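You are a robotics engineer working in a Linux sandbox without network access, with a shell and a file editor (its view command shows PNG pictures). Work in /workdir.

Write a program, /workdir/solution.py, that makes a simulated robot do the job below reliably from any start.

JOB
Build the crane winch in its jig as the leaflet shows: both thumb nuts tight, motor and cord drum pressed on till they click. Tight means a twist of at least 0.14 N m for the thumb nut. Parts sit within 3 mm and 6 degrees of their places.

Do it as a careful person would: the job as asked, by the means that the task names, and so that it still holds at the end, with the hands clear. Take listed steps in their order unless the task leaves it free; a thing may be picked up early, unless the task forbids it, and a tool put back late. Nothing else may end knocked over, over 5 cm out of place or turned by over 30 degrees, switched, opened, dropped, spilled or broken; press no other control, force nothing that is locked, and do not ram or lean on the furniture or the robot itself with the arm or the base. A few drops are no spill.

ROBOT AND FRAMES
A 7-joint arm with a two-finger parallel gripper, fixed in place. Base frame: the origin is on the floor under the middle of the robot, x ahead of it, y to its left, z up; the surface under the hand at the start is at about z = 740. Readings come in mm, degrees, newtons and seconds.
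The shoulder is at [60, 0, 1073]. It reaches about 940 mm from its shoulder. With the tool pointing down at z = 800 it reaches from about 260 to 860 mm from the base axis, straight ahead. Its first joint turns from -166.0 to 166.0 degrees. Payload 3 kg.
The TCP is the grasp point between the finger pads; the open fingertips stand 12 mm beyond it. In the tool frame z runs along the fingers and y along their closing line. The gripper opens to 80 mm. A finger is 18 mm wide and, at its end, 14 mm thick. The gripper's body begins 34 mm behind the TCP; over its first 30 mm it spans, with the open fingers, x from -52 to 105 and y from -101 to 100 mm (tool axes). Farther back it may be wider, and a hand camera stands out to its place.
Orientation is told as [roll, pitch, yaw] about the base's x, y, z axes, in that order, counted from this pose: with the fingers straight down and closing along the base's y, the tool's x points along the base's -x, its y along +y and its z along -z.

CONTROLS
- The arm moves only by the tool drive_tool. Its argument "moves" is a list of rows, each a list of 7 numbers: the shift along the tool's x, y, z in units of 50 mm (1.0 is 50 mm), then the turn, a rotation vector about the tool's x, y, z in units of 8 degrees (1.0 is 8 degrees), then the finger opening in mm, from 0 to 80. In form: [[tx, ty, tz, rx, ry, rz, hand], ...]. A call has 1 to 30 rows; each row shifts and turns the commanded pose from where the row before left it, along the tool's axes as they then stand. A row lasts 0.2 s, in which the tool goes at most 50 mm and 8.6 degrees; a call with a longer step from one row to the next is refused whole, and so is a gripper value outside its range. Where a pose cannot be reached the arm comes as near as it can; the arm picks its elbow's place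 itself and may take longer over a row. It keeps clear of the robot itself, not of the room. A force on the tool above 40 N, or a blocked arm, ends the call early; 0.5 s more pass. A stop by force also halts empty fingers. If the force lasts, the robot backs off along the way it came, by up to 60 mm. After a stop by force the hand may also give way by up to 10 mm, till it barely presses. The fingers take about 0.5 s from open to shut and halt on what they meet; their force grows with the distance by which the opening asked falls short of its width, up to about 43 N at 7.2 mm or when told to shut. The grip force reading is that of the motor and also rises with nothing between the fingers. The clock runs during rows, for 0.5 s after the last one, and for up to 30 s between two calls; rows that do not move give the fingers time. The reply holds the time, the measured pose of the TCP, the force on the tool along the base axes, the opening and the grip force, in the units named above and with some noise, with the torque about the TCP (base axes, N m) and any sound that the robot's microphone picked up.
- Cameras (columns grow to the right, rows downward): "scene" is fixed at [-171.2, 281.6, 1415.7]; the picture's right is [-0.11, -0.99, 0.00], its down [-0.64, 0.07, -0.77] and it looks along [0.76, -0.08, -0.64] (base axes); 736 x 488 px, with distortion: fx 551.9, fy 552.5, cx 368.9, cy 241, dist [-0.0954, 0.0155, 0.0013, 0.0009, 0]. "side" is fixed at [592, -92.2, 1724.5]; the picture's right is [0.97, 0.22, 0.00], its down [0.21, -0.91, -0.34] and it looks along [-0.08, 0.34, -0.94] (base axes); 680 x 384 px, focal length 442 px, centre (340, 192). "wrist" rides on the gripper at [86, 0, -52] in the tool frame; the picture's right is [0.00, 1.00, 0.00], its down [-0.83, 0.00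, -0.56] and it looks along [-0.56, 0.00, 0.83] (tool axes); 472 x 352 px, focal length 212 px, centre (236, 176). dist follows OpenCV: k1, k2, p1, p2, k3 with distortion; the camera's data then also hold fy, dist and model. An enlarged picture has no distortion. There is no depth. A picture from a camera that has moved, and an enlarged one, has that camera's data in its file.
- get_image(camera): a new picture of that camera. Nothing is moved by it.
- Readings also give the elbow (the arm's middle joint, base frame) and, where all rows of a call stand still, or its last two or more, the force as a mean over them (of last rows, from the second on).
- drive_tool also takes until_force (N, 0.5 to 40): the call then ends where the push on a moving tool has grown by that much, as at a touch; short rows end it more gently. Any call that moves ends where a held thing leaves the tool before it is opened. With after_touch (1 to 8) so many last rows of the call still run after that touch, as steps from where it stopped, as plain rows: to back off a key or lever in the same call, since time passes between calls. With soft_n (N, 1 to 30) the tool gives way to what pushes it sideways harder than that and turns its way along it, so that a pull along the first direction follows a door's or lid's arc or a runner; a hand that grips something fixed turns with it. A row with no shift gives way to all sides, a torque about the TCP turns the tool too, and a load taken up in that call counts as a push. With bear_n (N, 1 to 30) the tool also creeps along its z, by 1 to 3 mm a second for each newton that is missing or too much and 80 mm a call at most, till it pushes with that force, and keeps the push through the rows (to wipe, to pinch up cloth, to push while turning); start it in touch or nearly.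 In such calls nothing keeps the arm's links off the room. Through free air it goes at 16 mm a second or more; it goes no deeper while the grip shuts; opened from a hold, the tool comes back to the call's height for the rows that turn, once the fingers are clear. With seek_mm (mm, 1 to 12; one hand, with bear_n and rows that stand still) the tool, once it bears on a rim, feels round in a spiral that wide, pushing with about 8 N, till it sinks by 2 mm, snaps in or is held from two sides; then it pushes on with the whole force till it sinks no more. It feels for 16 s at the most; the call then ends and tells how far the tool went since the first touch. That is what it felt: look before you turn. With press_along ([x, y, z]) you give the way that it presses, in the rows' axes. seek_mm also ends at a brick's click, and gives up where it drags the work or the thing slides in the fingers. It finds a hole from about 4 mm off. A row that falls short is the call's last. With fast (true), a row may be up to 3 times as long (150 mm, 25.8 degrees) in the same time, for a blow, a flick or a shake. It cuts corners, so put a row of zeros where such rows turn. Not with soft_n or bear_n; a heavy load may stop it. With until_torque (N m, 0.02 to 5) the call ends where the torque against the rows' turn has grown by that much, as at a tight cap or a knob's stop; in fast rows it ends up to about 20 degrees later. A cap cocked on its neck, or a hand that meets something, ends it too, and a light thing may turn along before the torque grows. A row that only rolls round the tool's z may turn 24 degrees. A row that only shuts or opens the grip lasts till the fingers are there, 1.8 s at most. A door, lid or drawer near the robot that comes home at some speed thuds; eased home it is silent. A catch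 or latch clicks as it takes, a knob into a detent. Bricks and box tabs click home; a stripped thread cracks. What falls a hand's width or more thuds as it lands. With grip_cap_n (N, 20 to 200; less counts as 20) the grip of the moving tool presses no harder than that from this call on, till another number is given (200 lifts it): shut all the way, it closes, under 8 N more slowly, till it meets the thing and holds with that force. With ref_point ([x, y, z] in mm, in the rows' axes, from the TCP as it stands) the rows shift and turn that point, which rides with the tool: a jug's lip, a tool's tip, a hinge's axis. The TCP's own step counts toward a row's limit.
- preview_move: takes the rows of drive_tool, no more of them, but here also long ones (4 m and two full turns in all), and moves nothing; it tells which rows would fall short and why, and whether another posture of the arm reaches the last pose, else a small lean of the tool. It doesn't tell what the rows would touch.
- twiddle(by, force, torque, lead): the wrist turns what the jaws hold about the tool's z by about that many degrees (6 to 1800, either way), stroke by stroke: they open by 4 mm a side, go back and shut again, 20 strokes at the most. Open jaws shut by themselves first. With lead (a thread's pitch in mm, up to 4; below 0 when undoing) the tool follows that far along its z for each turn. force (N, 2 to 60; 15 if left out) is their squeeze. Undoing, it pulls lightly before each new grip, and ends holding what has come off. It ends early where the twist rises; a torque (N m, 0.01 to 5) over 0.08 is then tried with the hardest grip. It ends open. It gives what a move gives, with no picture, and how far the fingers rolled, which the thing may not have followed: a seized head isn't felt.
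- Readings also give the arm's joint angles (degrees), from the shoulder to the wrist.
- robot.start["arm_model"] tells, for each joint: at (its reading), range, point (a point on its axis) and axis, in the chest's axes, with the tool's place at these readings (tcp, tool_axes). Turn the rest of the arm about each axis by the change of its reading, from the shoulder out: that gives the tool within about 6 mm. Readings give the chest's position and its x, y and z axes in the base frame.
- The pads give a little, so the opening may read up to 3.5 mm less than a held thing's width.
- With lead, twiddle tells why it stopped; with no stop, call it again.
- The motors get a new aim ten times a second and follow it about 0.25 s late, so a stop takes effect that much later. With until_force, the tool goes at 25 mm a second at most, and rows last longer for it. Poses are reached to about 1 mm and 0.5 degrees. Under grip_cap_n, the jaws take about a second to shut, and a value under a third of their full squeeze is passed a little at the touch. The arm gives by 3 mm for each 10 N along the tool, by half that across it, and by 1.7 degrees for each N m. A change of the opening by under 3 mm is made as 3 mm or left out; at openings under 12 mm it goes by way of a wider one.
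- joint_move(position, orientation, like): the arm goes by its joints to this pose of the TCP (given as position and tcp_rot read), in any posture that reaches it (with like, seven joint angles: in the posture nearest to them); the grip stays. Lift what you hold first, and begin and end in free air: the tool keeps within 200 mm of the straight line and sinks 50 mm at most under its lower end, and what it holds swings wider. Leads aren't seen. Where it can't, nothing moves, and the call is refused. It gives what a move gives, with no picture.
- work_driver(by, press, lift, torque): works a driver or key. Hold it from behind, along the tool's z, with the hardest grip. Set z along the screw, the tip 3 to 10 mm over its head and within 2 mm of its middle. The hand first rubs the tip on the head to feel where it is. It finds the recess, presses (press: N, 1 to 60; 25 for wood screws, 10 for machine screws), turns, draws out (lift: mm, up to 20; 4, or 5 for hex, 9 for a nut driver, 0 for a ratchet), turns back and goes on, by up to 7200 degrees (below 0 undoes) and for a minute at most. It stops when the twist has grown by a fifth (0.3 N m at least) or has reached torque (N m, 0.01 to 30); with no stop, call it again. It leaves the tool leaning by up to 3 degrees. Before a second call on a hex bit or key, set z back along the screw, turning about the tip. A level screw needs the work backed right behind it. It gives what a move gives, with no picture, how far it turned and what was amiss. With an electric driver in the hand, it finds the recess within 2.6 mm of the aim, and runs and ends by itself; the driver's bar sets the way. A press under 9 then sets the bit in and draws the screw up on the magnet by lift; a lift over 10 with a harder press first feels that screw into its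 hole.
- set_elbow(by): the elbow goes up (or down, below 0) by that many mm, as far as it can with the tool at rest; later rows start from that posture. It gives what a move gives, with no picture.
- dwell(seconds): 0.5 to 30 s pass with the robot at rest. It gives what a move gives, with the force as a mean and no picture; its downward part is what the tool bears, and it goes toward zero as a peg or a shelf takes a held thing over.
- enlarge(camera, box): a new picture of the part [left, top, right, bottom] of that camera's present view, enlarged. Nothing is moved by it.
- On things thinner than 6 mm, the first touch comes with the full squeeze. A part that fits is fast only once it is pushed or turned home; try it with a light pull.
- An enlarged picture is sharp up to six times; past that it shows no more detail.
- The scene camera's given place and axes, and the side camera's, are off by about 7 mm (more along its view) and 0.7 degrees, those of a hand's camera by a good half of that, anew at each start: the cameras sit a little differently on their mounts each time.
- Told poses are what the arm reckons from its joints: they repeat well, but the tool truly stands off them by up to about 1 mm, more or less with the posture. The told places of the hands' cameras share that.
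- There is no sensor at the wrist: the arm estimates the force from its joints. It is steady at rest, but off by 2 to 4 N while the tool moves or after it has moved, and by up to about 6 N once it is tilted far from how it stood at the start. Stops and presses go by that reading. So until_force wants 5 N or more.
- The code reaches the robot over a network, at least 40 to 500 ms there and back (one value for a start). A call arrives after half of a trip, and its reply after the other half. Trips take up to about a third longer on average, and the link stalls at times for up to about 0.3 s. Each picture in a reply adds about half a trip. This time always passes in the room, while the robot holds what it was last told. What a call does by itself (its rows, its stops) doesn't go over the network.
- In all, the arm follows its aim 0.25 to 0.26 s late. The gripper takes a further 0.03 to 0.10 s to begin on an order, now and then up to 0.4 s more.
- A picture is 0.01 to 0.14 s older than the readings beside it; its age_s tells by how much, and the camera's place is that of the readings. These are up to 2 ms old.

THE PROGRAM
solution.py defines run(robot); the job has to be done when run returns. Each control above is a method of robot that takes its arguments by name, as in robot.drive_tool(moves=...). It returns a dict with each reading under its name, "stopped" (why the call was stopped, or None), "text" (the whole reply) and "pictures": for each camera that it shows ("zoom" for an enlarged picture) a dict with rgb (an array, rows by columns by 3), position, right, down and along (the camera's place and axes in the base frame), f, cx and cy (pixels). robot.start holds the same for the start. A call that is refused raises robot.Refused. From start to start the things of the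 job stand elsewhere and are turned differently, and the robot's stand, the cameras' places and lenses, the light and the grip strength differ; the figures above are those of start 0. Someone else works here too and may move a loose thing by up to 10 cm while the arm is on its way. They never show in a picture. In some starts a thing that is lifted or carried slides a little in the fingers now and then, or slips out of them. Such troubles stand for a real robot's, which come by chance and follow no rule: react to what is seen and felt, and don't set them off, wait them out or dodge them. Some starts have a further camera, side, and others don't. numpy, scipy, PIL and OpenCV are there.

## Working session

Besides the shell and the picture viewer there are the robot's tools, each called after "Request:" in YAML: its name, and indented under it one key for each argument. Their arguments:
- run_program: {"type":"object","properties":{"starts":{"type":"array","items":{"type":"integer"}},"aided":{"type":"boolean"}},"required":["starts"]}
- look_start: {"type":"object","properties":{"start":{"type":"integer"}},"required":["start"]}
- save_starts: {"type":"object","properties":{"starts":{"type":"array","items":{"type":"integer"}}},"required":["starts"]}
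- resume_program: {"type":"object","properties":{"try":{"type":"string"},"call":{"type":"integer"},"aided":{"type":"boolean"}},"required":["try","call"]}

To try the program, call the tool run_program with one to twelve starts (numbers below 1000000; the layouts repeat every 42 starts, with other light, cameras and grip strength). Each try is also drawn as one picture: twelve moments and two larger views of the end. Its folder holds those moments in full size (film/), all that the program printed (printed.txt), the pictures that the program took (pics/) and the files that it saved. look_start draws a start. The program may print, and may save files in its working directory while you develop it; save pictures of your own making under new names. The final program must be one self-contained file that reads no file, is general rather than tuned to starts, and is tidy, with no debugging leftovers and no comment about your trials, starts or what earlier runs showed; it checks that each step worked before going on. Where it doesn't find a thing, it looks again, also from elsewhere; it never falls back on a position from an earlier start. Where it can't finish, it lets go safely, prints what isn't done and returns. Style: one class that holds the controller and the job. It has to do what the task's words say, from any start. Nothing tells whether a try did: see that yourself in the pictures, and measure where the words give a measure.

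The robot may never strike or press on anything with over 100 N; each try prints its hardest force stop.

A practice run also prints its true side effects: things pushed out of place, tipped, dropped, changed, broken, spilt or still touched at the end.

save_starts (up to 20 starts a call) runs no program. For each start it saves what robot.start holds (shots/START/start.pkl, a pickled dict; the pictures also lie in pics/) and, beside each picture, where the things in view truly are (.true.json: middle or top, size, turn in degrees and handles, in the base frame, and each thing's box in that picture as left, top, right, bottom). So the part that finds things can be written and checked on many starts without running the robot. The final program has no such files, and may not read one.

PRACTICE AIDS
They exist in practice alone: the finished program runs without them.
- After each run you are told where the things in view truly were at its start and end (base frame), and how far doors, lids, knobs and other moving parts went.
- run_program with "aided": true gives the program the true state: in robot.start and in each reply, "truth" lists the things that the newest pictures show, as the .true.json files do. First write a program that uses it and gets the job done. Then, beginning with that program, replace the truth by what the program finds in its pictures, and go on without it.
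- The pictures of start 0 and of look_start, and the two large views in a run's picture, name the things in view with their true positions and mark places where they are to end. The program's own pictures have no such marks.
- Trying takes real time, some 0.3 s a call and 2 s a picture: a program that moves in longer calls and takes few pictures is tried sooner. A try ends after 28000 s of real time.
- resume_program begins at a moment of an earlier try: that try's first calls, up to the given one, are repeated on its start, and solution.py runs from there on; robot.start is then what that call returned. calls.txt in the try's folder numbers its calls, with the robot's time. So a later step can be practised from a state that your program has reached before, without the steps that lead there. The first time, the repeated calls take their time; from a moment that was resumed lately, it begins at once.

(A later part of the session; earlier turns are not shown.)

```bash
cd /workdir; cat src/c_arm.py src/d_vision.py
```

```text
class WinchBuilder:
    def __init__(self, robot):
        self.robot = robot
        self.random = np.random.default_rng(0)
        self.mount_error = np.eye(4)
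        self.floor = frame(z=TABLE)
        self.leaflet = np.zeros((0, 3))
        self.pose = {}
        self.on_tray = list(TRAY_SLOTS)
        self.built = []
        self.held = None
        self.taken = self.in_hand = np.eye(4)
        self.opening = 80.0
        self.read(robot.start)

    # ------------------------------------------------------------------ the arm

    def read(self, reply):
        self.reply = reply
        self.hand = frame(*reply["position"])
        self.hand[:3, :3] = Rotation.from_euler("xyz", reply["tcp_rot"], degrees=True).as_matrix()
        self.width = reply["width"]
        self.force = np.array(reply["force"], float)
        return reply

    @staticmethod
    def azimuth(hand):
        return np.degrees(np.arctan2(hand[1, 3] - SHOULDER[1], hand[0, 3] - SHOULDER[0]))

    def wrist(self, hand):
        """The last joint's angle from the middle of its range."""
        return wrap(self.azimuth(hand) - yaw_of(hand) + 45)

    def strain(self, hand):
        """The cost of a pose for the arm: small where it is easy, infinite where it is out of reach."""
        flange = apply(hand, (0, 0, 207)) - SHOULDER
        out = flange - hand[:3, 2] * (flange @ hand[:3, 2])
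        stretch, turn = norm(flange - 88 * out / norm(out)), abs(self.wrist(hand))
        if stretch > 710 or turn > 142 or np.hypot(*flange[:2]) < 215:
            return np.inf
        return (max(stretch - 675, 0) / 15) ** 2 + (max(turn - 110, 0) / 20) ** 2

    def line(self, start, goal, step):
        """Poses from start to goal, turning the way that keeps the wrist within its range."""
        turn = wrap(self.azimuth(goal) - self.azimuth(start)) - self.wrist(goal) + self.wrist(start)
        first, last = (untwist(frame(yaw=-yaw_of(start) - t) @ p)[3:] for t, p in ((0, start), (turn, goal)))
        shift = goal[:3, 3] - start[:3, 3]
        count = int(max(1, np.ceil(norm(shift) / step), np.ceil((abs(turn) + norm(last - first)) / 8)))
        return [frame(*(start[:3, 3] + k * shift), yaw_of(start) + k * turn)
                @ twist([0, 0, 0, *(first + k * (last - first))]) for k in np.arange(1, count + 1) / count]

    def drive(self, *goals, step=40.0, rest=3, **options):
        """Goes through the goals in straight lines. Tells whether it got through without a stop."""
        poses = [self.hand]
        for goal in goals:
            poses += self.line(poses[-1], goal, step) + [goal]
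        poses += poses[-1:] * rest
        rows = [[*map(float, untwist(inv(a) @ b) * TOOL_AXES / (50, 50, 50, 8, 8, 8)), float(self.opening)]
                for a, b in zip(poses, poses[1:])]
        for k in range(0, len(rows), 30):
            if self.read(self.robot.drive_tool(moves=rows[k:k + 30], **options))["stopped"]:
                return False
        return True

    def settle(self, goal, within):
        """Creeps to a nearby goal in spite of the joints' friction."""
        for _ in range(5):
            if norm(goal[:3, 3] - self.hand[:3, 3]) < within and norm(untwist(inv(goal) @ self.hand)[3:]) < 0.5:
                return
            self.drive(goal, step=3, rest=2)

    def set_fingers(self, opening):
        self.opening = float(np.clip(opening, 0, 80))
        self.drive(rest=4)

    # ------------------------------------------------------------------ keeping clear of things

    def obstacles(self, *but):
        names = [name for name in self.pose if name != self.held and name not in but]
        return np.vstack([self.leaflet, *map(self.points_of, names)])

    def clearance(self, hand, opening, points):
        """The gap between the hand and the points, or between its body and the table."""
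        near = points[norm(points[:, :2] - hand[:2, 3], axis=1) < 170 + 5 * tilt_of(hand)]
        corners = [c for box in PALM[:3] for c in product(box[0:2], box[2:4], box[4:5])]
        return min(distance(PALM + fingers(opening), apply(inv(hand), near)),
                   apply(hand, corners)[:, 2].min() - self.floor[2, 3])

    def travel(self, goal):
        """Goes up, across and down, no higher than it takes to pass over everything."""
        points = self.obstacles()
        opening = self.width if self.held else max(self.width, self.opening)

        def clear(hand):
            load = distance(SHAPES[self.held], apply(inv(hand @ self.in_hand), points)) if self.held else np.inf
            return min(self.clearance(hand, opening, points), load) > 9

        height = max(self.hand[2, 3], goal[2, 3])
        route = [raised(self.hand, height - self.hand[2, 3]), raised(goal, height - goal[2, 3])]
        for _ in range(20):
            if all(map(clear, self.line(*route, 15))):
                break
            route = [raised(pose, 10) for pose in route]
        ends = [self.hand, *route, goal]
        goals = [b for a, b in zip(ends, ends[1:]) if norm(a - b) > 1e-6]
        arrived = self.drive(*goals, step=25 if self.held else 40)
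        if arrived and norm(goal[:3, 3] - self.hand[:3, 3]) > 2:
            arrived = self.drive(goal, step=20)
        return arrived and norm(goal[:3, 3] - self.hand[:3, 3]) < 10

    # ------------------------------------------------------------------ pictures

    def picture(self, points=None):
        """A wrist picture, enlarged about these points where some are given."""
        low, size = np.zeros(2), VIEW * 1.0
        if points is not None:
            seen = apply(inv(self.hand @ MOUNT @ self.mount_error), points)
            uv = np.clip(VIEW / 2 + FOCUS * seen[:, :2] / np.maximum(seen[:, 2:], 10), 0, VIEW)
            size = VIEW * np.clip(((np.ptp(uv, axis=0) + 30) / VIEW).max(), 1 / 5, 1)
            low = np.clip((uv.min(0) + uv.max(0) - size) / 2, 0, VIEW - size)
        reply = self.robot.enlarge(camera="wrist", box=[float(v) for v in (*low, *(low + size))])
        return self.develop(reply["pictures"]["zoom"])

    def develop(self, shot):
        camera = np.eye(4)
        camera[:3, :3] = Rotation.from_matrix(np.c_[shot["right"], shot["down"], shot["along"]]).as_matrix()
        camera[:3, 3] = shot["position"]
        image = cv2.GaussianBlur(shot["rgb"].astype(np.float32), (0, 0), 0.8)
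        return Picture(camera, shot["f"], np.array([shot["cx"], shot["cy"]]) - 0.5, image, self.hand, self.width)

    def project(self, picture, points):
        seen = apply(inv(picture.camera @ self.mount_error), points)
        return picture.centre + picture.f * seen[:, :2] / np.maximum(seen[:, 2:], 1)

    def points_of(self, name):
        return apply(self.pose[name], CLOUDS[name])

    # ------------------------------------------------------------------ spotting things by colour

    def labels(self, picture, blanked=()):
        """For each pixel the number of the nearest colour; 255 on the fingers and on blanked things."""
        log = np.log(picture.image + 4)
        tint = np.dstack([log[..., 0] - log[..., 1], log[..., 2] - log[..., 1], log.mean(2)])
        mat = np.array([*MAT_TINT, 0])
        for reach in (0.14, 0.08):
            near = norm(tint[..., :2] - mat[:2], axis=2) < reach
            if near.sum() > 500:
                mat = np.median(tint[near], axis=0)
        gaps = [(((tint - mat - colour) * (1, 1, 0.2)) ** 2).sum(2) for colour in COLOURS.values()]
        labels = np.argmin(gaps, axis=0).astype(np.uint8)
        blanks = [self.points_of(name) for name in blanked]
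        if picture.width is not None:
            blanks += [apply(picture.hand, outline([box], 5)[0]) for box in fingers(picture.width, 4)]
        for points in blanks:
            hull = cv2.convexHull(np.clip(self.project(picture, points), -1e4, 1e4).astype(np.int32))
            cv2.fillConvexPoly(labels, hull, 255)
            cv2.polylines(labels, [hull], True, 255, 3)
        return labels

    def chart(self, picture, labels, plane, cell=2.0, cells=500):
        """The labels as they lie in a plane, in a square of cells about the plane's origin."""
        ticks = (np.arange(cells) - cells / 2) * cell
        grid = np.stack([*np.meshgrid(ticks, ticks), np.zeros((cells, cells))], -1).reshape(-1, 3)
        uv = np.clip(self.project(picture, apply(plane, grid)), -10, 1e4).astype(np.float32)
        return cv2.remap(labels, uv.reshape(cells, cells, 2), None, cv2.INTER_NEAREST, borderValue=255)

    @staticmethod
    def mat_in(chart):
        """The largest patch of the mat's colour."""
        patches = cv2.morphologyEx((chart == 0).astype(np.uint8), cv2.MORPH_OPEN, np.ones((3, 3)))
        count, numbers, stats, _ = cv2.connectedComponentsWithStats(patches, connectivity=4)
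        return numbers == 1 + stats[1:, cv2.CC_STAT_AREA].argmax() if count > 1 else patches > 0

    def spots(self, name, picture, blanked=()):
        """Places where a patch of the thing's colour and size lies on the mat, as (score, pose)."""
        colour, length, breadth, height = LOOKS[name]
        chart = self.chart(picture, self.labels(picture, blanked), raised(self.floor, height))
        match = np.float32(chart == list(COLOURS).index(colour))
        inner = match - 0.5 * np.float32(chart == 0)
        outer = np.float32(chart == 0) + 0.6 * np.float32(chart == 255) - match
        gap = 2 + height / 2
        x, y = np.meshgrid(*[2.0 * np.arange(-(length + 30) // 2, (length + 30) // 2 + 1)] * 2)
        yaws = np.arange(0, 180, 4) if length > breadth else [0]
        scores = []
        for yaw in np.radians(yaws):
            u, v = x * np.cos(yaw) + y * np.sin(yaw), y * np.cos(yaw) - x * np.sin(yaw)
            out = np.maximum(abs(u) - length, abs(v) - breadth) if length > breadth else np.hypot(x, y) - length
            body, border = np.float32(out < 0), np.float32((out > gap) & (out < gap + 8))
            scores.append(cv2.filter2D(inner, -1, body / body.sum()) + cv2.filter2D(outer, -1, border / border.sum()))
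        best, turn, found = np.max(scores, axis=0), np.argmax(scores, axis=0), []
        while len(found) < 4 and best.max() > 1.15:
            row, column = np.unravel_index(best.argmax(), best.shape)
            place = frame(2 * column - len(best), 2 * row - len(best), 0, yaws[turn[row, column]])
            found.append((float(best.max()), self.floor @ place))
            cv2.circle(best, (int(column), int(row)), int(length * 0.6 + 4), 0, -1)
        return found

    # ------------------------------------------------------------------ measuring things by their edges

    def edges(self, picture, body, others, pivot):
        """The body's visible edge points: pixels, normals, and how they move with the pivot."""
        camera = picture.camera @ self.mount_error
        eye, points, ahead = camera[:3, 3], [], []
        for shape, pose in body:
            step = 5 * norm(pose[:3, 3] - eye) / picture.f
            p, along = outline(shape, step, apply(inv(pose), eye))
            points.append(apply(pose, p))
            ahead.append(apply(pose, p + 0.01 * along))
        points, ahead = np.vstack(points), np.vstack(ahead)
        uv = self.project(picture, points)
        tangent = self.project(picture, ahead) - uv
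        seen = apply(inv(camera), points)
        scale = picture.f / np.maximum(seen[:, 2], 1)
        keep = (uv > 4).all(1) & (uv < VIEW - 5).all(1) & (norm(tangent, axis=1) > 0.0025 * scale)
        screens = [(*b, -0.05) for b in body] + [(*o, 0.7) for o in others]
        for shape, pose, grow in screens + [(fingers(picture.width, 0 if self.held else 1.5), picture.hand, 0.5)]:
            keep[keep] = ~hidden(shape, apply(inv(pose), eye), apply(inv(pose), points[keep]), grow)
        points, uv, tangent, seen, scale = (a[keep] for a in (points, uv, tangent, seen, scale))
        normal = tangent[:, ::-1] * (-1, 1) / norm(tangent, axis=1, keepdims=True)
        flow = scale[:, None, None] * np.dstack([np.tile(np.eye(2), (len(uv), 1, 1)), -seen[:, :2] / seen[:, 2:]])
        local = flow @ camera[:3, :3].T @ pivot[:3, :3]
        slope = np.dstack([local, np.radians(np.cross(apply(inv(pivot), points)[:, None], local))])
        return uv, normal, slope, scale

    @staticmethod
    def edge_maps(image):
        """How clearly each pixel lies on an edge, for eight directions of the edge's normal."""
        gx, gy = (cv2.Sobel(image, -1, *order, scale=1 / 8) for order in ((1, 0), (0, 1)))
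        xx, xy, yy = (gx * gx).sum(2), (gx * gy).sum(2), (gy * gy).sum(2)
        maps = []
        for a in np.arange(8) * np.pi / 8:
            power = np.float32(xx * np.cos(a) ** 2 + xy * np.sin(2 * a) + yy * np.sin(a) ** 2)
            maps.append(power / (power + 25) * (power / (xx + yy + 1e-3)) ** 3)
        return maps

    def hunt(self, picture, uv, normal, slope, spread):
        """The shift within the spread that lays most edge points on edges, by annealed sampling."""
        chosen = self.random.permutation(len(uv))[:350]
        uv, normal, slope = uv[chosen], normal[chosen], slope[chosen] * spread
        way = np.round(np.arctan2(normal[:, 1], normal[:, 0]) * 8 / np.pi).astype(int) % 8
        maps, travel = self.edge_maps(picture.image), np.sqrt((slope ** 2).sum(1).mean(0))
        tries = self.random.normal(size=(3000, 6))
        for blur in np.geomspace(max(travel.max() / 6, 1), 1, 5):
            field = np.array([cv2.GaussianBlur(m, (0, 0), blur) for m in maps])
            at = np.clip(np.rint(uv[..., None] + slope @ tries.T), 0, VIEW[:, None] - 1).astype(np.int16)
            scores = field[way[:, None], at[:, 1], at[:, 0]].mean(0) * (1 - 0.004 * (tries ** 2).sum(1))
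            best = tries[np.argsort(-scores)[:100]]
            jitter = np.minimum(1.2 * blur / np.maximum(travel, 1e-6), 0.7)
            tries = np.vstack([best, np.repeat(best, 14, 0) + jitter * self.random.normal(size=(1400, 6))])
        return best[0] * spread

    @staticmethod
    def nearest_edges(image, uv, normal, reach):
        """For each point the offset along its normal to the likeliest edge, and that edge's clarity."""
        steps = np.arange(-np.ceil(reach) - 2, np.ceil(reach) + 2.1, 0.5)
        profile = 0
        for aside in (-1.5, 0, 1.5):
            at = (uv + aside * normal[:, ::-1] * (1, -1))[:, None] + steps[:, None] * normal[:, None]
            profile += cv2.remap(image, np.float32(at), None, cv2.INTER_CUBIC, borderMode=cv2.BORDER_REPLICATE)
        slope = norm(profile[:, 2:] - profile[:, :-2], axis=2) / 3
        left, middle, right, steps = slope[:, :-2], slope[:, 1:-1], slope[:, 2:], steps[2:-2]
        merit = (middle > left) * (middle >= right) * np.sqrt(middle) * np.exp(-(steps / reach) ** 2)
        at = np.arange(len(uv)), merit.argmax(1)
        offset = steps[at[1]] + 0.25 * (left - right)[at] / np.minimum((left - 2 * middle + right)[at], -1e-6)
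        return np.where(merit[at] > 0, offset, 0), (merit[at] > 0) * middle[at] ** 2 / (middle[at] ** 2 + 25)

    def fit(self, body, pictures, spread, pivot, others=()):
        """Lays a body, a list of (shape, pose), on its edges in the pictures.

        It may shift along and turn about the pivot's axes by about the spread.
        Returns the motion and the share of its edges that were found.
        """
        spread = np.maximum(spread, 1e-4)
        shift, motion, support = np.zeros(6), np.eye(4), 0.0
        for reach in (None, 3, 3, 2, 1.5):
            moved = [(shape, motion @ pose) for shape, pose in body]
            views = [(p, *self.edges(p, moved, others, motion @ pivot)) for p in pictures]
            views = [view for view in views if len(view[1]) >= 12]
            if not views:
                return np.eye(4), 0.0
            if reach is None:
                shift = self.hunt(*views[-1][:4], spread)
            else:
                rows = [(np.einsum("ni,nij->nj", normal, slope), min(1, 30 / len(uv)) / (0.09 + (0.12 * scale) ** 2),
                         *self.nearest_edges(p.image, uv, normal, reach)) for p, uv, normal, slope, scale in views]
                slope, trust, offset, clarity = map(np.concatenate, zip(*rows))
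                step = np.zeros(6)
                for _ in range(6):
                    agree = clarity / (1 + ((offset - slope @ step) / (0.5 * reach)) ** 2) ** 2
                    weighted = slope.T * trust * agree
                    step = np.linalg.solve(weighted @ slope + np.diag(spread ** -2),
                                           weighted @ offset - shift / spread ** 2)
                shift = shift + step
                support = float((clarity * (np.abs(offset - slope @ step) < 1)).mean())
            motion = pivot @ twist(shift) @ inv(pivot)
        return motion, support
```

```bash
cd /workdir; cat src/e_survey.py src/f_handle.py; cat dev/hooks.py dev/mk.sh dev/lg.sh dev/off.py
```

```text
    # ------------------------------------------------------------------ finding things

    def overview(self, x, y=-215, yaw=90):
        """A wide picture from high over the near side of the mat."""
        view = self.floor @ frame(x, y, 270, yaw) @ lean(8)
        while self.strain(view) == np.inf and y < 0:
            y += 20
            view = self.floor @ frame(x, y, 270, yaw) @ lean(8)
        self.travel(view)
        return self.picture()

    def find_jig(self):
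        """Finds the mat in the scene picture, then the jig on it; the jig gives the floor's frame."""
        scene = self.develop(self.robot.start["pictures"]["scene"])._replace(width=None)
        rows, columns = np.nonzero(self.mat_in(self.chart(scene, self.labels(scene), self.floor, 10, 300)))
        middle = frame(10 * columns.mean() - 1500, 10 * rows.mean() - 1500) if len(rows) else frame(600)
        for aside in (0, 25, -25, 50, -50, 80, -80):
            heading = self.azimuth(middle) + aside
            self.floor = frame(*SHOULDER[:2], TABLE, heading) @ frame(570, yaw=-90)
            picture = self.overview(0, -190)
            for _, pose in self.spots("jig", picture):
                if abs(wrap(yaw_of(pose) - yaw_of(self.floor))) > 90:
                    pose = pose @ frame(yaw=180)
                motion, support = self.fit([(SHAPES["jig"], pose)], [picture], (6, 6, 0, 0, 0, 3), pose)
                if support > 0.5:
                    self.floor = self.pose["jig"] = motion @ pose
                    return
        raise Trouble("the jig was not found")

    def find_leaflet(self, pictures):
        """Finds the line at which the leaflet stands on the mat, and notes its leaning face."""
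        charts = [self.chart(picture, self.labels(picture), self.floor) for picture in pictures]
        mat = np.any([self.mat_in(chart) for chart in charts], axis=0)
        paper = np.any([chart == list(COLOURS).index("grey") for chart in charts], axis=0) & ~mat
        rows, columns = np.nonzero(mat[:-3] & paper[3:])
        x, y = 2.0 * columns - 500, 2.0 * rows - 497
        lines = product(np.linspace(-0.4, 0.4, 81), range(70, 290, 2))
        slope, start = max(lines, key=lambda line: (np.abs(y - line[0] * x - line[1]) < 3).sum())
        x = np.arange(-400, 400, 10)
        behind = np.clip((slope * x + start + 520) / 2, 0, 499).astype(int)
        x = x[~cv2.erode(np.uint8(mat), np.ones((5, 9)))[behind, (x + 500) // 2].astype(bool)]
        face = [(a, slope * a + start + z * LEAFLET_SLOPE, z) for a in x for z in range(0, 280, 10)]
        self.leaflet = apply(self.floor, np.reshape(face, (-1, 3)))

    def take_stock(self, pictures, names):
        """Notes the rough places of those loose things that the pictures show."""
        for name in names:
            blanked = [n for n in self.pose if n in ("jig", "tray", *self.on_tray, *self.built) and name != "tray"]
            spots = sorted((s for p in pictures for s in self.spots(name, p, blanked)), key=lambda s: -s[0])
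            twin = {"left nut": "right nut", "right nut": "left nut"}.get(name)
            if twin in self.pose:
                spots = [s for s in spots if norm(s[1][:2, 3] - self.pose[twin][:2, 3]) > 18]
            if spots and spots[0][0] > 1.4:
                self.note(name, spots[0][1])

    def note(self, name, pose):
        if name == "tray" and abs(wrap(yaw_of(pose) - yaw_of(self.floor))) > 90:
            pose = pose @ frame(yaw=180)
        self.pose[name] = pose
        if name == "tray":
            self.pose.update({part: pose @ TRAY_SLOTS[part] for part in self.on_tray})

    def calibrate(self):
        """Feels the jig's height, then works out from views of it how the camera sits on its mount."""
        self.opening = 20
        self.travel(self.floor @ frame(0, 0, 45, 90))
        self.drive(self.floor @ frame(0, 0, 28, 90), step=6)
        if not self.touch(self.floor @ frame(0, 0, 12, 90)):
            raise Trouble("the jig was not felt where it was seen")
        level = self.hand[2, 3] - 22
        self.opening = 80
        self.drive(raised(self.hand, 40))
        sights = []
        for yaw, pitch in ((0, 15), (45, 0), (90, 10), (135, 0), (180, 15)):
            self.travel(self.floor @ frame(yaw=yaw) @ frame(10 + 2 * pitch, 0, 115) @ lean(pitch))
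            picture = self.picture(self.points_of("jig"))
            motion, support = self.fit([(SHAPES["jig"], self.floor)], [picture], (6, 6, 5, 0.6, 0.6, 1), self.floor)
            if support > 0.5:
                sights.append((picture.camera, motion @ self.floor))
        if len(sights) < 3:
            raise Trouble("the jig could not be measured")
        marks = np.array(list(product((-80, 80), (-80, 80), (10,))))

        def misses(v):
            jig = frame(v[6], v[7], level, v[8])
            gaps = [apply(camera @ twist(v) @ inv(camera) @ seen, marks) - apply(jig, marks) for camera, seen in sights]
            return np.r_[np.ravel(gaps), v[:3] / 10, v[3:6]]

        v = least_squares(misses, np.r_[np.zeros(6), self.floor[:2, 3], yaw_of(self.floor)], loss="soft_l1").x
        self.mount_error = twist(v)
        self.floor = self.pose["jig"] = frame(v[6], v[7], level, v[8])

    def survey(self):
        self.find_jig()
        pictures = [self.overview(x) for x in (-170, 190)]
        self.find_leaflet(pictures)
        self.calibrate()
        self.find_leaflet(pictures)
        self.take_stock(pictures, [name for name in LOOKS if name != "jig"])

    def touch(self, goal, force=6.0, step=1.0):
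        """Goes slowly toward the goal. Tells whether it met something."""
        return not self.drive(goal, step=step, rest=1, until_force=force)

    def scenery(self, names, but=()):
        return [(SHAPES[name], self.pose[name]) for name in names if name not in but and name != self.held]

    def locate(self, name, slack):
        """Measures a resting thing that is within some mm of its noted place. Tells whether it is there."""
        if name in self.on_tray and slack > 2:
            group, pose = ["tray", *self.on_tray], self.pose["tray"]
            picture = self.picture(self.points_of("tray"))
            motion, support = self.fit(self.scenery(group), [picture], (slack, slack, 0.7, 0, 0, slack / 2), pose)
            if support < 0.3:
                return False
            self.note("tray", motion @ pose)
            slack = 1
        pose, fits = self.pose[name], []
        picture = self.picture(self.points_of(name))
        others = self.scenery(["tray", *self.on_tray] * (name in self.on_tray), but=[name])
        for turn in (0, 180) if name in ("case", "bridge") and slack > 2 else (0,):
            start = pose @ frame(yaw=turn)
            spread = (slack, slack, 0.4 if 'shaft' in name else 1, 0, 0, 2 * slack if name in KEYED else 5)
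            motion, support = self.fit([(SHAPES[name], start)], [picture], spread, start, others)
            fits.append((support, motion @ start))
        support, pose = max(fits, key=lambda f: f[0])
        if support < 0.3:
            return False
        self.pose[name] = pose
        return True

    # ------------------------------------------------------------------ picking up

    def seat(self, name):
        return self.pose["jig" if name == "case" else "case"] @ SEATS[name][0]

    def cheapest(self, options, points, comfort):
        """Of the options (cost, hand, opening, ...) the one that costs least with strain and crowding added."""
        options = [(cost + self.strain(hand) + self.strain(raised(hand, 40)) / 2
                    + abs(self.wrist(hand) - self.wrist(self.hand)) / 300, hand, *more) for cost, hand, *more in options]
        best = (np.inf,)
        for cost, hand, opening, *more in sorted(options, key=lambda option: option[0]):
            if cost >= best[0]:
                break
            gap = self.clearance(hand, opening, points)
            cost += (max(comfort - gap, 0) / 4) ** 2 if gap > 1.5 else np.inf
            if cost < best[0]:
                best = (cost, hand, opening, *more)
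        return best

    def choose_seating(self, name, in_hand):
        """The cost and the part's pose for the best way to seat a part that is held so."""
        seat, width = self.seat(name), max(grip.width for grip in GRIPS[name])
        options = []
        for yaw in (0,) if name in KEYED else ANY_YAW:
            pose = seat if name in KEYED else seat @ frame(yaw=yaw + yaw_of(in_hand))
            options.append((0.5 * np.cos(np.radians(yaw)) ** 2, pose @ inv(in_hand), width + 6, pose))
        best = self.cheapest(options, self.obstacles(name), 5)
        return best[0], best[-1]

    def choose_grip(self, name):
        """The hand's pose, its opening and the width held, for the best grip on a resting part."""
        pose, options, seating = self.pose[name], [], {}
        for grip in GRIPS[name]:
            for yaw, pitch in product(grip.yaws, (0, 10, -10, 20, 30, 40)):
                tip = grip.tip + 9 * abs(np.sin(np.radians(pitch)))
                hold = frame(grip.x, 0, tip, yaw) @ lean(pitch) @ frame(z=12)
                if distance(PALM, apply(inv(hold), CLOUDS[name])) < 3:
                    continue
                key = (grip, yaw * (name in KEYED), pitch)
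                if key not in seating:
                    seating[key] = self.choose_seating(name, inv(hold))[0]
                for extra, play in ((0, 16), (1, 9)):
                    cost = grip.cost + seating[key] + extra + 1.5 * bool(pitch) + (pitch / 20) ** 2
                    options.append((cost, pose @ hold, grip.width + play, grip.width))
        best = self.cheapest(options, self.obstacles(name), 10)
        if best[0] == np.inf:
            raise Trouble(f"the hand cannot get at the {name}")
        return best[1:]

    def approach(self, name):
        """Brings the open hand over a part and measures it there. Returns the grip to take."""
        measured = False
        for _ in range(8):
            grasp, opening, width = self.choose_grip(name)
            above = raised(grasp, self.points_of(name)[:, 2].max() + 40 - grasp[2, 3])
            if measured and (np.abs(untwist(inv(above) @ self.hand)) < 12).all():
                return grasp, opening, width
            self.opening = opening
            self.travel(above)
            measured = self.locate(name, 5)
            if not measured:
                self.search(name)
        raise Trouble(f"the {name} was not found")

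    def search(self, name):
        raise Trouble(f"the {name} was not found")

    def check_hold(self, picture):
        """Measures how the part lies in the fingers. Tells whether it is still there."""
        pose, fits = picture.hand @ self.taken, []
        pivot = picture.hand @ self.taken @ frame(*inv(self.taken)[:3, 3], -yaw_of(self.taken))
        for spread in ((0.8, 0.7, 0.7, 0.4, 0.3, 1.5), (3, 0.7, 3, 0.5, 6, 2)):
            motion, support = self.fit([(SHAPES[self.held], pose)], [picture], spread, pivot)
            fits.append((support, inv(picture.hand) @ motion @ pose))
        slid = fits[1][0] > fits[0][0] + 0.1
        support, in_hand = fits[slid]
        if support > 0.35:
            self.in_hand = in_hand
            if slid:
                self.taken = in_hand
        return support > 0.35

    def pick(self, name):
        grasp, self.opening, width = self.approach(name)
        hold = inv(self.pose[name]) @ grasp
        self.drive(raised(grasp, 22), step=15)
        self.drive(grasp, step=5, until_force=10)
        self.locate(name, 1)
        self.settle(self.pose[name] @ hold, 0.9)
        self.set_fingers(0)
        self.held = name
        self.taken = self.in_hand = inv(self.hand) @ self.pose[name]
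        self.drive(raised(self.hand, 25), step=4)
        self.check_hold(self.picture(self.held_points()))
        if name in self.on_tray:
            self.on_tray.remove(name)

    # ------------------------------------------------------------------ setting in place

    def held_points(self):
        return apply(self.hand @ self.in_hand, CLOUDS[self.held])

    def sight(self, name):
        """Measures both the held part and what takes it."""
        base = "jig" if name == "case" else "case"
        wide = self.picture(self.points_of(base))
        near = self.picture(np.vstack([self.held_points(), raised(self.seat(name), SEATS[name][1] - 8)[:3, 3]]))
        self.check_hold(near)
        held = (SHAPES[name], near.hand @ self.in_hand)
        others = [held, *self.scenery(self.built, but=[base])]
        motion, support = self.fit(self.scenery([base]), [near, wide], (1, 1, 0.7, 0.1, 0.1, 0.5), self.pose[base], others)
        if support > 0.25:
            for part in self.built or [base]:
                self.pose[part] = motion @ self.pose[part]
        if name in AXLES:
            axle = AXLES[name]
            others = [held, *self.scenery(self.built, but=[axle])]
            foot = self.seat(axle)
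            motion, support = self.fit([(SHAPES[axle], foot)], [near], (0.15, 0.15, 0, 1, 1, 0), foot, others)

    def line_up(self, name):
        """Brings the held part to just over its seat."""
        entry = SEATS[name][1]
        turn = inv(self.seat(name)) @ self.choose_seating(name, self.in_hand)[1]
        self.travel(raised(self.seat(name) @ turn, entry + (38 if name in AXLES else 12)) @ inv(self.in_hand))
        self.sight(name)
        self.drive(raised(self.seat(name) @ turn, entry + 2.5) @ inv(self.in_hand), step=6)
        self.sight(name)
        self.settle(raised(self.seat(name) @ turn, entry + 2) @ inv(self.in_hand), 0.45)
        return self.seat(name) @ turn

    def let_go(self):
        name, self.held = self.held, None
        self.pose[name] = self.hand @ self.in_hand
        self.set_fingers(self.width + 8)
        self.drive(raised(self.hand, 45), step=12)



# ======================= DEV HOOKS =======================
import pickle, glob, time
np.set_printoptions(suppress=True, linewidth=200)
LOGF = open('log.txt', 'w')
NCALL = [0]
NFIT = [0]
def log(*a):
    print(*a, file=LOGF, flush=True)
def R(x, n=1): return np.round(np.asarray(x, float), n).tolist()
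class Spy:
    def __init__(s, robot): s._r = robot; s.start = robot.start; s.Refused = robot.Refused; s.w = None
    def __getattr__(s, k):
        f = getattr(s._r, k)
        def g(**kw):
            NCALL[0] += 1
            r = f(**kw)
            if 'position' in r:
                o = {a: b for a, b in kw.items() if a != 'moves'}
                p = apply(inv(s.w.floor), r['position'])
                extra = {a: b for a, b in r.items() if a not in ('stopped','text','t','position','tcp_rot','force','torque','width','gripper_force','joint angles','elbow','chest position','chest axes','pictures','truth','mean force',"joints allow a turn about the tool's z of")}
                log(f"#{NCALL[0]} t{r['t']:.0f} {k[:5]} n{len(kw.get('moves', []))}", o or '', 'p', R(p, 2), R(np.array(r['tcp_rot']) - [0, 0, yaw_of(s.w.floor)]), 'F', r['force'], 'w', r['width'], 'j3/7', r['joint angles'][2], r['joint angles'][6], (r['stopped'] or '')[:70], extra or '')
                if k != 'drive_tool' or kw.get('bear_n'): log('    TEXT', ' | '.join(l for l in r['text'].split('\n') if not l.startswith(('t:','position','tcp_rot','force','width','gripper','joint','elbow','chest'))))
            return r
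        return g
def overlay(w, pic, body, others=(), k=1.0):
    im = np.clip(pic.image, 0, 255).astype('u1')[..., ::-1].copy()
    uv, n, _, _ = w.edges(pic, body, others, np.eye(4))
    if len(uv):
        off, cl = w.nearest_edges(pic.image, uv, n, 1.5)
        for a, o, c in zip(uv, off, cl):
            cv2.circle(im, tuple(np.round(a * 16).astype(int)), 10, (255, 255, 0) if abs(o) < 1 and c > .4 else (255, 0, 255), -1, cv2.LINE_AA, 4)
    return im[::-1, ::-1].copy()
_fit = WinchBuilder.fit
def fit(self, body, pictures, spread, pivot, others=()):
    motion, support = _fit(self, body, pictures, spread, pivot, others)
    NFIT[0] += 1
    nm = '+'.join(next((k for k, v in SHAPES.items() if v is s), '?') for s, _ in body)[:40]
    P = inv(self.floor) @ motion @ body[0][1]
    log(f'   fit{NFIT[0]} {nm} q={support:.2f} d', R(untwist(inv(pivot) @ motion @ pivot), 2), 'at', R(P[:3, 3], 2), R(yaw_of(P)), 'tilt', R(tilt_of(P)))
    cv2.imwrite(f'f{NFIT[0]:03d}.jpg', overlay(self, pictures[-1], [(s, motion @ p) for s, p in body], others))
    pickle.dump(dict(body=[([(type(x).__name__, *x) for x in s], p) for s, p in body], others=[([(type(x).__name__, *x) for x in s], p) for s, p in others],
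        pictures=[tuple(p._replace(image=cv2.imencode('.png', np.clip(p.image + .5, 0, 255).astype('u1'))[1])) for p in pictures], spread=spread, pivot=pivot, mount=self.mount_error, motion=motion, floor=self.floor), open(f'f{NFIT[0]:03d}.pkl', 'wb'))
    return motion, support
WinchBuilder.fit = fit
def save(w, tag):
    pickle.dump({k: v for k, v in w.__dict__.items() if k not in ('robot', 'reply')}, open(f'state_{tag.replace(" ", "_")}.pkl', 'wb'))
    log(f'=== STATE {tag} after call {NCALL[0]}')
def make(robot, state=None):
    spy = Spy(robot); w = WinchBuilder(spy); spy.w = w
    if state:
        w.__dict__.update(pickle.load(open(glob.glob('/workdir/runs/' + state)[0], 'rb'))); w.read(robot.start)
    return w
#!/bin/bash
# usage: mk.sh exp.py  -> solution.py = sources + hooks + experiment ; mk.sh final -> sources only
cd /workdir
if [ "$1" = final ]; then cat src/[a-z]_*.py > solution.py; else cat src/[a-z]_*.py dev/hooks.py $1 > solution.py; fi
python -m pyflakes solution.py 2>/dev/null | grep -v 'redefinition\|imported but' ; python -m py_compile solution.py
#!/bin/bash
# compact log view: lg.sh RUN [grep-pattern]
f=$(ls -d /workdir/runs/$1*/ | head -1)log.txt
cat $f | sed 's/j3\/7.*stopped in/STOP/; s/ j3\/7[^a-z{]*//; s/, /,/g; s/: the force on the tool changed.*//; s/drive //' | grep -E "${2:-.}" | cut -c1-${3:-150}
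# offline harness
import sys,pickle,glob,json,time
sys.path.insert(0,'/workdir/dev')
from mont import mont
import os
src=''.join(open(f).read() for f in sorted(glob.glob('/workdir/src/[a-y]_*.py')))
if 'class WinchBuilder' not in src: src=src.replace('    # ------------------------------------------------------------------ pictures','class WinchBuilder:\n    #',1)
exec(compile(src,'winch','exec'))
def blank():
    w=WinchBuilder.__new__(WinchBuilder); w.mount_error=np.eye(4); w.pose={}; w.random=np.random.default_rng(0); w.width=80; w.held=None
    return w
def LP(w,run,n):
    f=glob.glob(f'/workdir/runs/{run}/v{n:03d}_*.pkl')[0]
    p,r=pickle.load(open(f,'rb')); w.width=r['width']; return w.develop(p)
def overlay(w,pic,body,others=(),k=1.5):
    im=cv2.resize(np.clip(pic.image,0,255).astype('u1')[...,::-1],None,fx=k,fy=k,interpolation=cv2.INTER_CUBIC)
    uv,n,_,_=w.edges(pic,body,others,np.eye(4))
    if len(uv):
        off,cl=w.nearest_edges(pic.image,uv,n,1.5)
        for a,o,c in zip(uv,off,cl):
            cv2.circle(im,tuple(np.round(((a+.5)*k-.5)*16).astype(int)),13,(255,255,0) if abs(o)<1 and c>.4 else (255,0,255),-1,cv2.LINE_AA,4)
    return im[::-1,::-1].copy()
def truth(s):
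    out={}
    for f in glob.glob(f'/workdir/shots/{s}/pics/*.true.json'):
        for t in json.load(open(f))['things']: out[(t['name'],tuple(t['centre']))]=t
    return list(out.values())
def LF(run,n):
    d=pickle.load(open(glob.glob(f'/workdir/runs/{run}*/f{n:03d}.pkl')[0],'rb'))
    mk=lambda L:[([globals()[x[0]](*x[1:]) for x in s],p) for s,p in L]
    d['body'],d['others']=mk(d['body']),mk(d['others'])
    d['pictures']=[Picture(*p)._replace(image=cv2.imdecode(p[3],1).astype('f4')) for p in d['pictures']]
    w=blank(); w.mount_error=d['mount']; w.floor=d['floor']
    return w,d
def refine(cases,make,P,spread,sd=0.4,quiet=False,show=None,hunt=True):
    """cases: list of (w,picture,pose,others); make(P)->shape; joint LSQ of P and each pose."""
    P=dict(P); P0=dict(P); keys=list(P); spread=np.maximum(spread,1e-4); n=len(keys)
    poses=[(w.fit([(make(P),T)],[p],spread,T,o)[0] if hunt else np.eye(4))@T for w,p,T,o in cases]
    for reach in (4,3,3,2,2,1.5,1.5):
        A=np.diag(np.r_[[sd**-2.]*n,np.tile(spread**-2,len(cases))]); 
        g=np.r_[[(P0[k]-P[k])/sd**2 for k in keys],np.concatenate([-untwist(inv(c[2])@T)/spread**2 for c,T in zip(cases,poses)])]; qs=[]
        for i,((w,p,_,o),T) in enumerate(zip(cases,poses)):
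            uv,nr,sl,sc=w.edges(p,[(make(P),T)],o,T); J=np.zeros((len(uv),len(g)))
            for j,k in enumerate(keys):
                u2=w.edges(p,[(make({**P,k:P[k]+1e-7}),T)],o,T)[0]
                if len(u2)==len(uv): J[:,j]=((u2-uv)*nr).sum(1)/1e-7
            J[:,n+6*i:n+6*i+6]=np.einsum('ni,nij->nj',nr,sl)
            off,cl=w.nearest_edges(p.image,uv,nr,reach); wt=cl/(1+(off/(.5*reach))**2)**2/1.0
            A+=(J.T*wt)@J; g+=(J.T*wt)@off; qs.append(round(float((cl*(abs(off)<1)).mean()),2))
        x=np.linalg.solve(A,g)
        for j,k in enumerate(keys): P[k]+=x[j]
        poses=[T@twist(x[n+6*i:n+6*i+6]) for i,T in enumerate(poses)]
    s=np.sqrt(np.diag(inv(A)))
    print(' '.join(f'{k}={P[k]:.2f}({s[j]:.2f})' for j,k in enumerate(keys)),'q',qs)
    if not quiet:
        for c,T in zip(cases,poses): print('    ',np.round(untwist(inv(c[0].floor)@T),2).tolist())
    if show is not None: show+= [overlay(w,p,[(make(P),T)],o,1) for (w,p,_,o),T in zip(cases,poses)]
    return P
def case_of(run,n,fitted=True,i=0,pic=-1):
    w,d=LF(run,n); return (w,d['pictures'][pic],(d['motion'] if fitted else np.eye(4))@d['body'][i][1],d['others'])
```

```bash
cd /workdir; cat dev/x.py; ls runs | tail -8; ls runs/017*/ | head -40; ls shots/0 shots/0/pics; cat dev/mont.py
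```

```text
def run(robot):
    w=make(robot,'017_start7/state_on_nut.pkl'); NCALL[0]=248
    w.held=None; w.opening=30; seat=w.seat('right nut')
    H=seat@frame(0,0,7+12,150)
    w.drive(H); w.drive(H); w.set_fingers(0)
    out=[]
    def rec(): out.append((round(wrap(yaw_of(w.hand)-yaw_of(H)),1),w.reply['torque'][2],w.reply.get('sound') or w.reply['stopped'] or ''))
    rec(); rec()
    for k in range(26):
        d=3 if k<8 else 8
        w.read(w.robot.drive_tool(moves=[[0,0,0,0,0,d/8,0]]+[[0,0,0,0,0,0,0]]*2)); rec()
    print(out); print(w.reply['text'][-400:])
    w.set_fingers(30); rec(); print(out[-1])
011_start7
012_start7
013_start7
014_start7
015_start7
016_start7
017_start7
018_start7
calls.txt
f001.jpg
f001.pkl
f002.jpg
f002.pkl
f003.jpg
f003.pkl
f004.jpg
f004.pkl
f005.jpg
f005.pkl
f006.jpg
f006.pkl
f007.jpg
f007.pkl
f008.jpg
f008.pkl
f009.jpg
f009.pkl
f010.jpg
f010.pkl
f011.jpg
f011.pkl
f012.jpg
f012.pkl
f013.jpg
f013.pkl
f014.jpg
f014.pkl
f015.jpg
f015.pkl
film
film.png
log.txt
pics
printed.txt
solution.py
state_on_nut.pkl
shots/0:
pics
start.pkl

shots/0/pics:
000_scene.json
000_scene.png
000_scene.true.json
000_side.json
000_side.png
000_side.true.json
000_wrist.json
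000_wrist.png
000_wrist.true.json
import sys, cv2, numpy as np
def mont(files, out, cols=3, scale=1.0, labels=None):
    ims=[cv2.imread(f) if isinstance(f,str) else f for f in files]
    ims=[cv2.resize(i,None,fx=scale,fy=scale,interpolation=cv2.INTER_AREA if scale<1 else cv2.INTER_CUBIC) for i in ims]
    h=max(i.shape[0] for i in ims); w=max(i.shape[1] for i in ims)
    rows=(len(ims)+cols-1)//cols
    M=np.zeros((rows*h,cols*w,3),np.uint8)
    for k,i in enumerate(ims):
        r,c=divmod(k,cols); M[r*h:r*h+i.shape[0],c*w:c*w+i.shape[1]]=i
        l=labels[k] if labels else (files[k] if isinstance(files[k],str) else str(k))
        cv2.putText(M,l[-32:],(c*w+4,r*h+14),cv2.FONT_HERSHEY_SIMPLEX,0.45,(0,255,255),1)
    cv2.imwrite(out,M)
if __name__=='__main__':
    mont(sys.argv[4:],sys.argv[1],int(sys.argv[2]),float(sys.argv[3]))
```

View /workdir/start0/pics/000_scene.png

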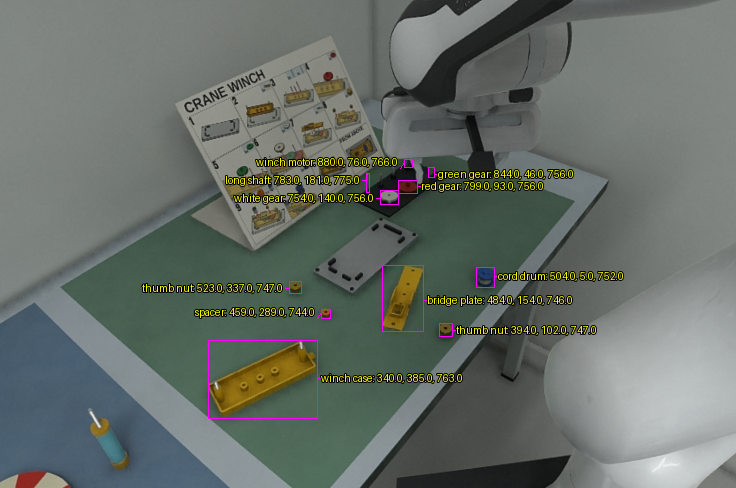

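```bash
cd /workdir; dev/lg.sh 017 '.' 260 | tail -32; echo; cat runs/018*/printed.txt | cut -c1-1500; cat runs/017*/printed.txt | cut -c1-800
```

```text
   fit7 case q=0.65 d [-1.01,-0.02,0.0,0.01,-0.02,-0.14] at [0.71,0.82,10.08] -0.0 tilt 0.1
#234 t369 n6  p [67.85,0.46,76.8] [0.7,-0.2,120.0] F [0.3,-1.0,0.4] w 18.8
   fit8 left nut q=0.66 d [0.25,-0.27,0.09,0.06,-0.07,-0.14] at [68.05,0.86,58.73] -45.5 tilt 0.4
   fit9 left nut q=0.71 d [0.39,-0.24,-0.06,0.04,-0.56,-0.4] at [67.88,1.1,58.59] -45.8 tilt 0.8
   fit10 case q=0.66 d [0.29,-0.26,0.22,-0.03,0.04,0.05] at [1.0,0.56,10.3] 0.0 tilt 0.1
#237 t371 n4  p [67.95,0.46,75.8] [0.1,0.2,119.5] F [0.4,-1.2,0.4] w 18.8
#238 t372 n4  p [67.75,0.56,76.3] [0.6,0.3,120.0] F [0.6,-1.7,-0.1] w 18.8
  ERR [-0.17,0.1,12.37,-0.19,-0.2,0.13]
inhand [0.18,-0.59,-18.06,0.03,-0.5,-165.5]
#239 t375 n19 {'until_force': 6.0} p [67.25,-0.05,69.8] [0.6,0.2,120.0] F [0.6,-2.8,1.9] w 18.8 STOP row 10': "the force on the tool changed by as much as was asked; the commanded pose now lies on the row's line,as far along as the tool got"}
  ERR [-0.12,-0.66,5.87,-0.16,-0.11,0.13]
=== STATE on nut after call 239
#240 t414 twidd n0 {'by': 720,'lead': 0.8,'torque': 0.2} p [67.55,-0.74,69.4] [0.0,-0.1,-60.5] F [0.6,-0.2,1.8] w 30.9{'fingers rolled': 720.0,'strokes': 5}
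    TEXT mean force: [0.25,-0.27,1.49] | torque: [0.11,-0.1,0.11] | fingers rolled: 720.0 | strokes: 5
  ERR [0.67,-1.98,5.47,-0.18,0.38,179.63]
   fit11 left nut q=0.30 d [-0.18,-0.67,-1.72,0.0,-0.0,-0.21] at [67.46,0.29,49.62] -45.8 tilt 0.1
#242 t462 twidd n0 {'by': 720,'lead': 0.8,'torque': 0.2} p [67.25,-0.45,68.3] [0.6,0.1,-60.8] F [-0.7,-0.2,0.1] w 29.8{'fingers rolled': 720.0,'strokes': 5}
    TEXT mean force: [-0.77,-0.27,0.19] | torque: [0.19,-0.24,0.05] | fingers rolled: 720.0 | strokes: 5
  ERR [0.23,-1.78,4.37,-0.12,-0.61,179.33]
   fit12 left nut q=0.45 d [-0.26,-0.81,-2.13,0.0,-0.0,-0.95] at [67.31,0.25,48.1] -46.6 tilt 0.1
#244 t510 twidd n0 {'by': 720,'lead': 0.8,'torque': 0.2} p [67.25,-0.55,67.3] [0.1,0.0,-61.1] F [0.4,-0.9,0.5] w 29.8{'fingers rolled': 720.0,'strokes': 5}
    TEXT mean force: [0.31,-0.97,0.42] | torque: [0.17,0.08,0.07] | fingers rolled: 720.0 | strokes: 5
  ERR [0.29,-2.01,3.37,-0.06,0.19,179.03]
   fit13 left nut q=0.11 d [-0.06,-0.32,-3.19,0.0,0.0,-0.24] at [67.8,0.45,46.05] -45.9 tilt 0.1
#246 t576 twidd n0 {'by': 720,'lead': 0.8,'torque': 0.2} p [67.45,-0.94,67.2] [-0.2,-0.1,149.9] F [-0.6,0.4,1.7] w 30.0{'fingers rolled': 489.0,'strokes': 7}
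    TEXT mean force: [-0.84,0.66,1.65] | torque: [-0.08,-0.01,-0.01] | fingers rolled: 489.0 | strokes: 7
  ERR [0.3,-0.98,3.27,0.66,0.1,30.03]
   fit14 left nut q=0.60 d [0.2,-0.62,-2.69,0.0,0.0,0.09] at [67.77,0.05,46.45] -45.5 tilt 0.1
#248 t638 twidd n0 {'by': 720,'lead': 0.8,'torque': 0.2} p [66.85,-0.85,67.3] [-0.1,0.1,-163.1] F [0.9,0.0,1.7] w 30.7the twist at the wrist rose to the torque asked for {'fingers rolled': 464.0,'strokes': 8}
    TEXT mean force: [0.97,0.09,1.62] | torque: [-0.01,0.08,0.04] | fingers rolled: 464.0 | strokes: 8 | stopped: the twist at the wrist rose to the torque asked for
  ERR [-0.43,-1.76,3.37,0.53,0.04,77.03]
   fit15 left nut q=0.70 d [0.13,0.04,-2.19,-0.0,0.0,-3.5] at [68.19,0.57,47.05] -49.1 tilt 0.1

[(np.float64(0.4), 0.12, ''), (np.float64(0.4), 0.12, ''), (np.float64(-2.5), 0.31, ''), (np.float64(-5.3), 0.43, ''), (np.float64(-8.5), 0.36, ''), (np.float64(-11.5), 0.25, ''), (np.float64(-14.5), 0.35, ''), (np.float64(-17.4), 0.27, ''), (np.float64(-20.5), 0.27, ''), (np.float64(-23.3), 0.37, ''), (np.float64(-31.5), 0.3, ''), (np.float64(-39.7), 0.15, ''), (np.float64(-47.5), 0.5, ''), (np.float64(-55.4), 0.51, ''), (np.float64(-63.6), 0.23, ''), (np.float64(-71.6), 0.31, ''), (np.float64(-79.6), 0.26, ''), (np.float64(-87.4), 0.35, ''), (np.float64(-95.5), 0.21, ''), (np.float64(-103.6), 0.37, ''), (np.float64(-111.5), 0.18, ''), (np.float64(-119.7), 0.27, ''), (np.float64(-127.3), 0.23, ''), (np.float64(-135.5), 0.21, ''), (np.float64(-143.1), 0.33, ''), (np.float64(-151.4), 0.49, ''), (np.float64(-159.6), 0.22, ''), (np.float64(-167.4), 0.43, '')]
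5.9]
tcp_rot: [-0.2, 0.4, -17.5]
force: [1.4, -2.1, 0.9]
mean force: [1.17, -2.13, 0.86]
torque: [0.04, 0.23, 0.43]
width: 18.8
gripper_force: 43.2
joint angles: [65.5, 35.2, -8.8, 111.0, 9.5, 34.7, 67.9]
elbow: [175.0, 220.8, 1283.8]
joints allow a turn about the tool's z of: [80.0, -320.0]
chest position: [-0.1, -0.1, 1072.9]
chest axes: [[1.0, 0.0, 0.0], [0.0, 1.0, 0.0001], [0.0, -0.0001, 1.0]]
(np.float64(-167.9), 0.06, '')
```

```bash
cd /workdir; sed -n '/^def run/,$p' runs/017*/solution.py; echo ------; sed -n '/^def run/,$p' runs/016*/solution.py
```

```text
def run(robot):
    w=make(robot,'016_start7/state_bridge.pkl'); NCALL[0]=222
    name='right nut'
    w.pick(name)
    seat=w.line_up(name)
    def err(): log('  ERR',R(untwist(inv(seat)@w.hand@w.in_hand),2))
    err(); log('inhand',R(untwist(w.in_hand),2))
    w.touch(raised(seat,-4)@inv(w.in_hand)); err(); save(w,'on nut')
    for k in range(5):
        w.read(w.robot.twiddle(by=720,lead=0.8,torque=0.2)); err()
        pose=seat.copy(); pose[2,3]=(w.hand@w.in_hand)[2,3]; w.held=None
        w.fit([(SHAPES[name],pose)],[w.picture(apply(pose,CLOUDS[name]))],(.3,.3,3,0,0,6),pose)
------
def run(robot):
    w=make(robot,'013_start7/state_red_gear.pkl'); NCALL[0]=157
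    for name in list(SEATS)[5:9]:
        w.pick(name)
        seat=w.line_up(name)
        log('  ERR',R(untwist(inv(seat)@w.hand@w.in_hand),2),'inhand',R(untwist(w.in_hand),2))
        save(w,'over '+name)
        if 'nut' in name:
            t=w.touch(raised(seat,-4)@inv(w.in_hand)); log('  ERR',t,R(untwist(inv(seat)@w.hand@w.in_hand),2)); save(w,'on nut'); return
        for dx,dy in ((0,0),(.8,0),(-.8,0),(0,.8),(0,-.8)):
            if dx or dy:
                w.drive(raised(w.hand,4),step=2); w.settle(raised(seat@frame(dx,dy),SEATS[name][1]+2)@inv(w.in_hand),.45)
            for f in (6,9,12):
                t=w.touch(raised(seat@frame(dx,dy),-4)@inv(w.in_hand),f)
                e=untwist(inv(seat)@w.hand@w.in_hand); log('  ERR',t,R(e,2))
                if e[2]<1 or e[2]>SEATS[name][1]-3: break
            if e[2]<SEATS[name][1]-3: break
        if e[2]>2: return
        w.let_go(); verify(w,name); save(w,name)
```

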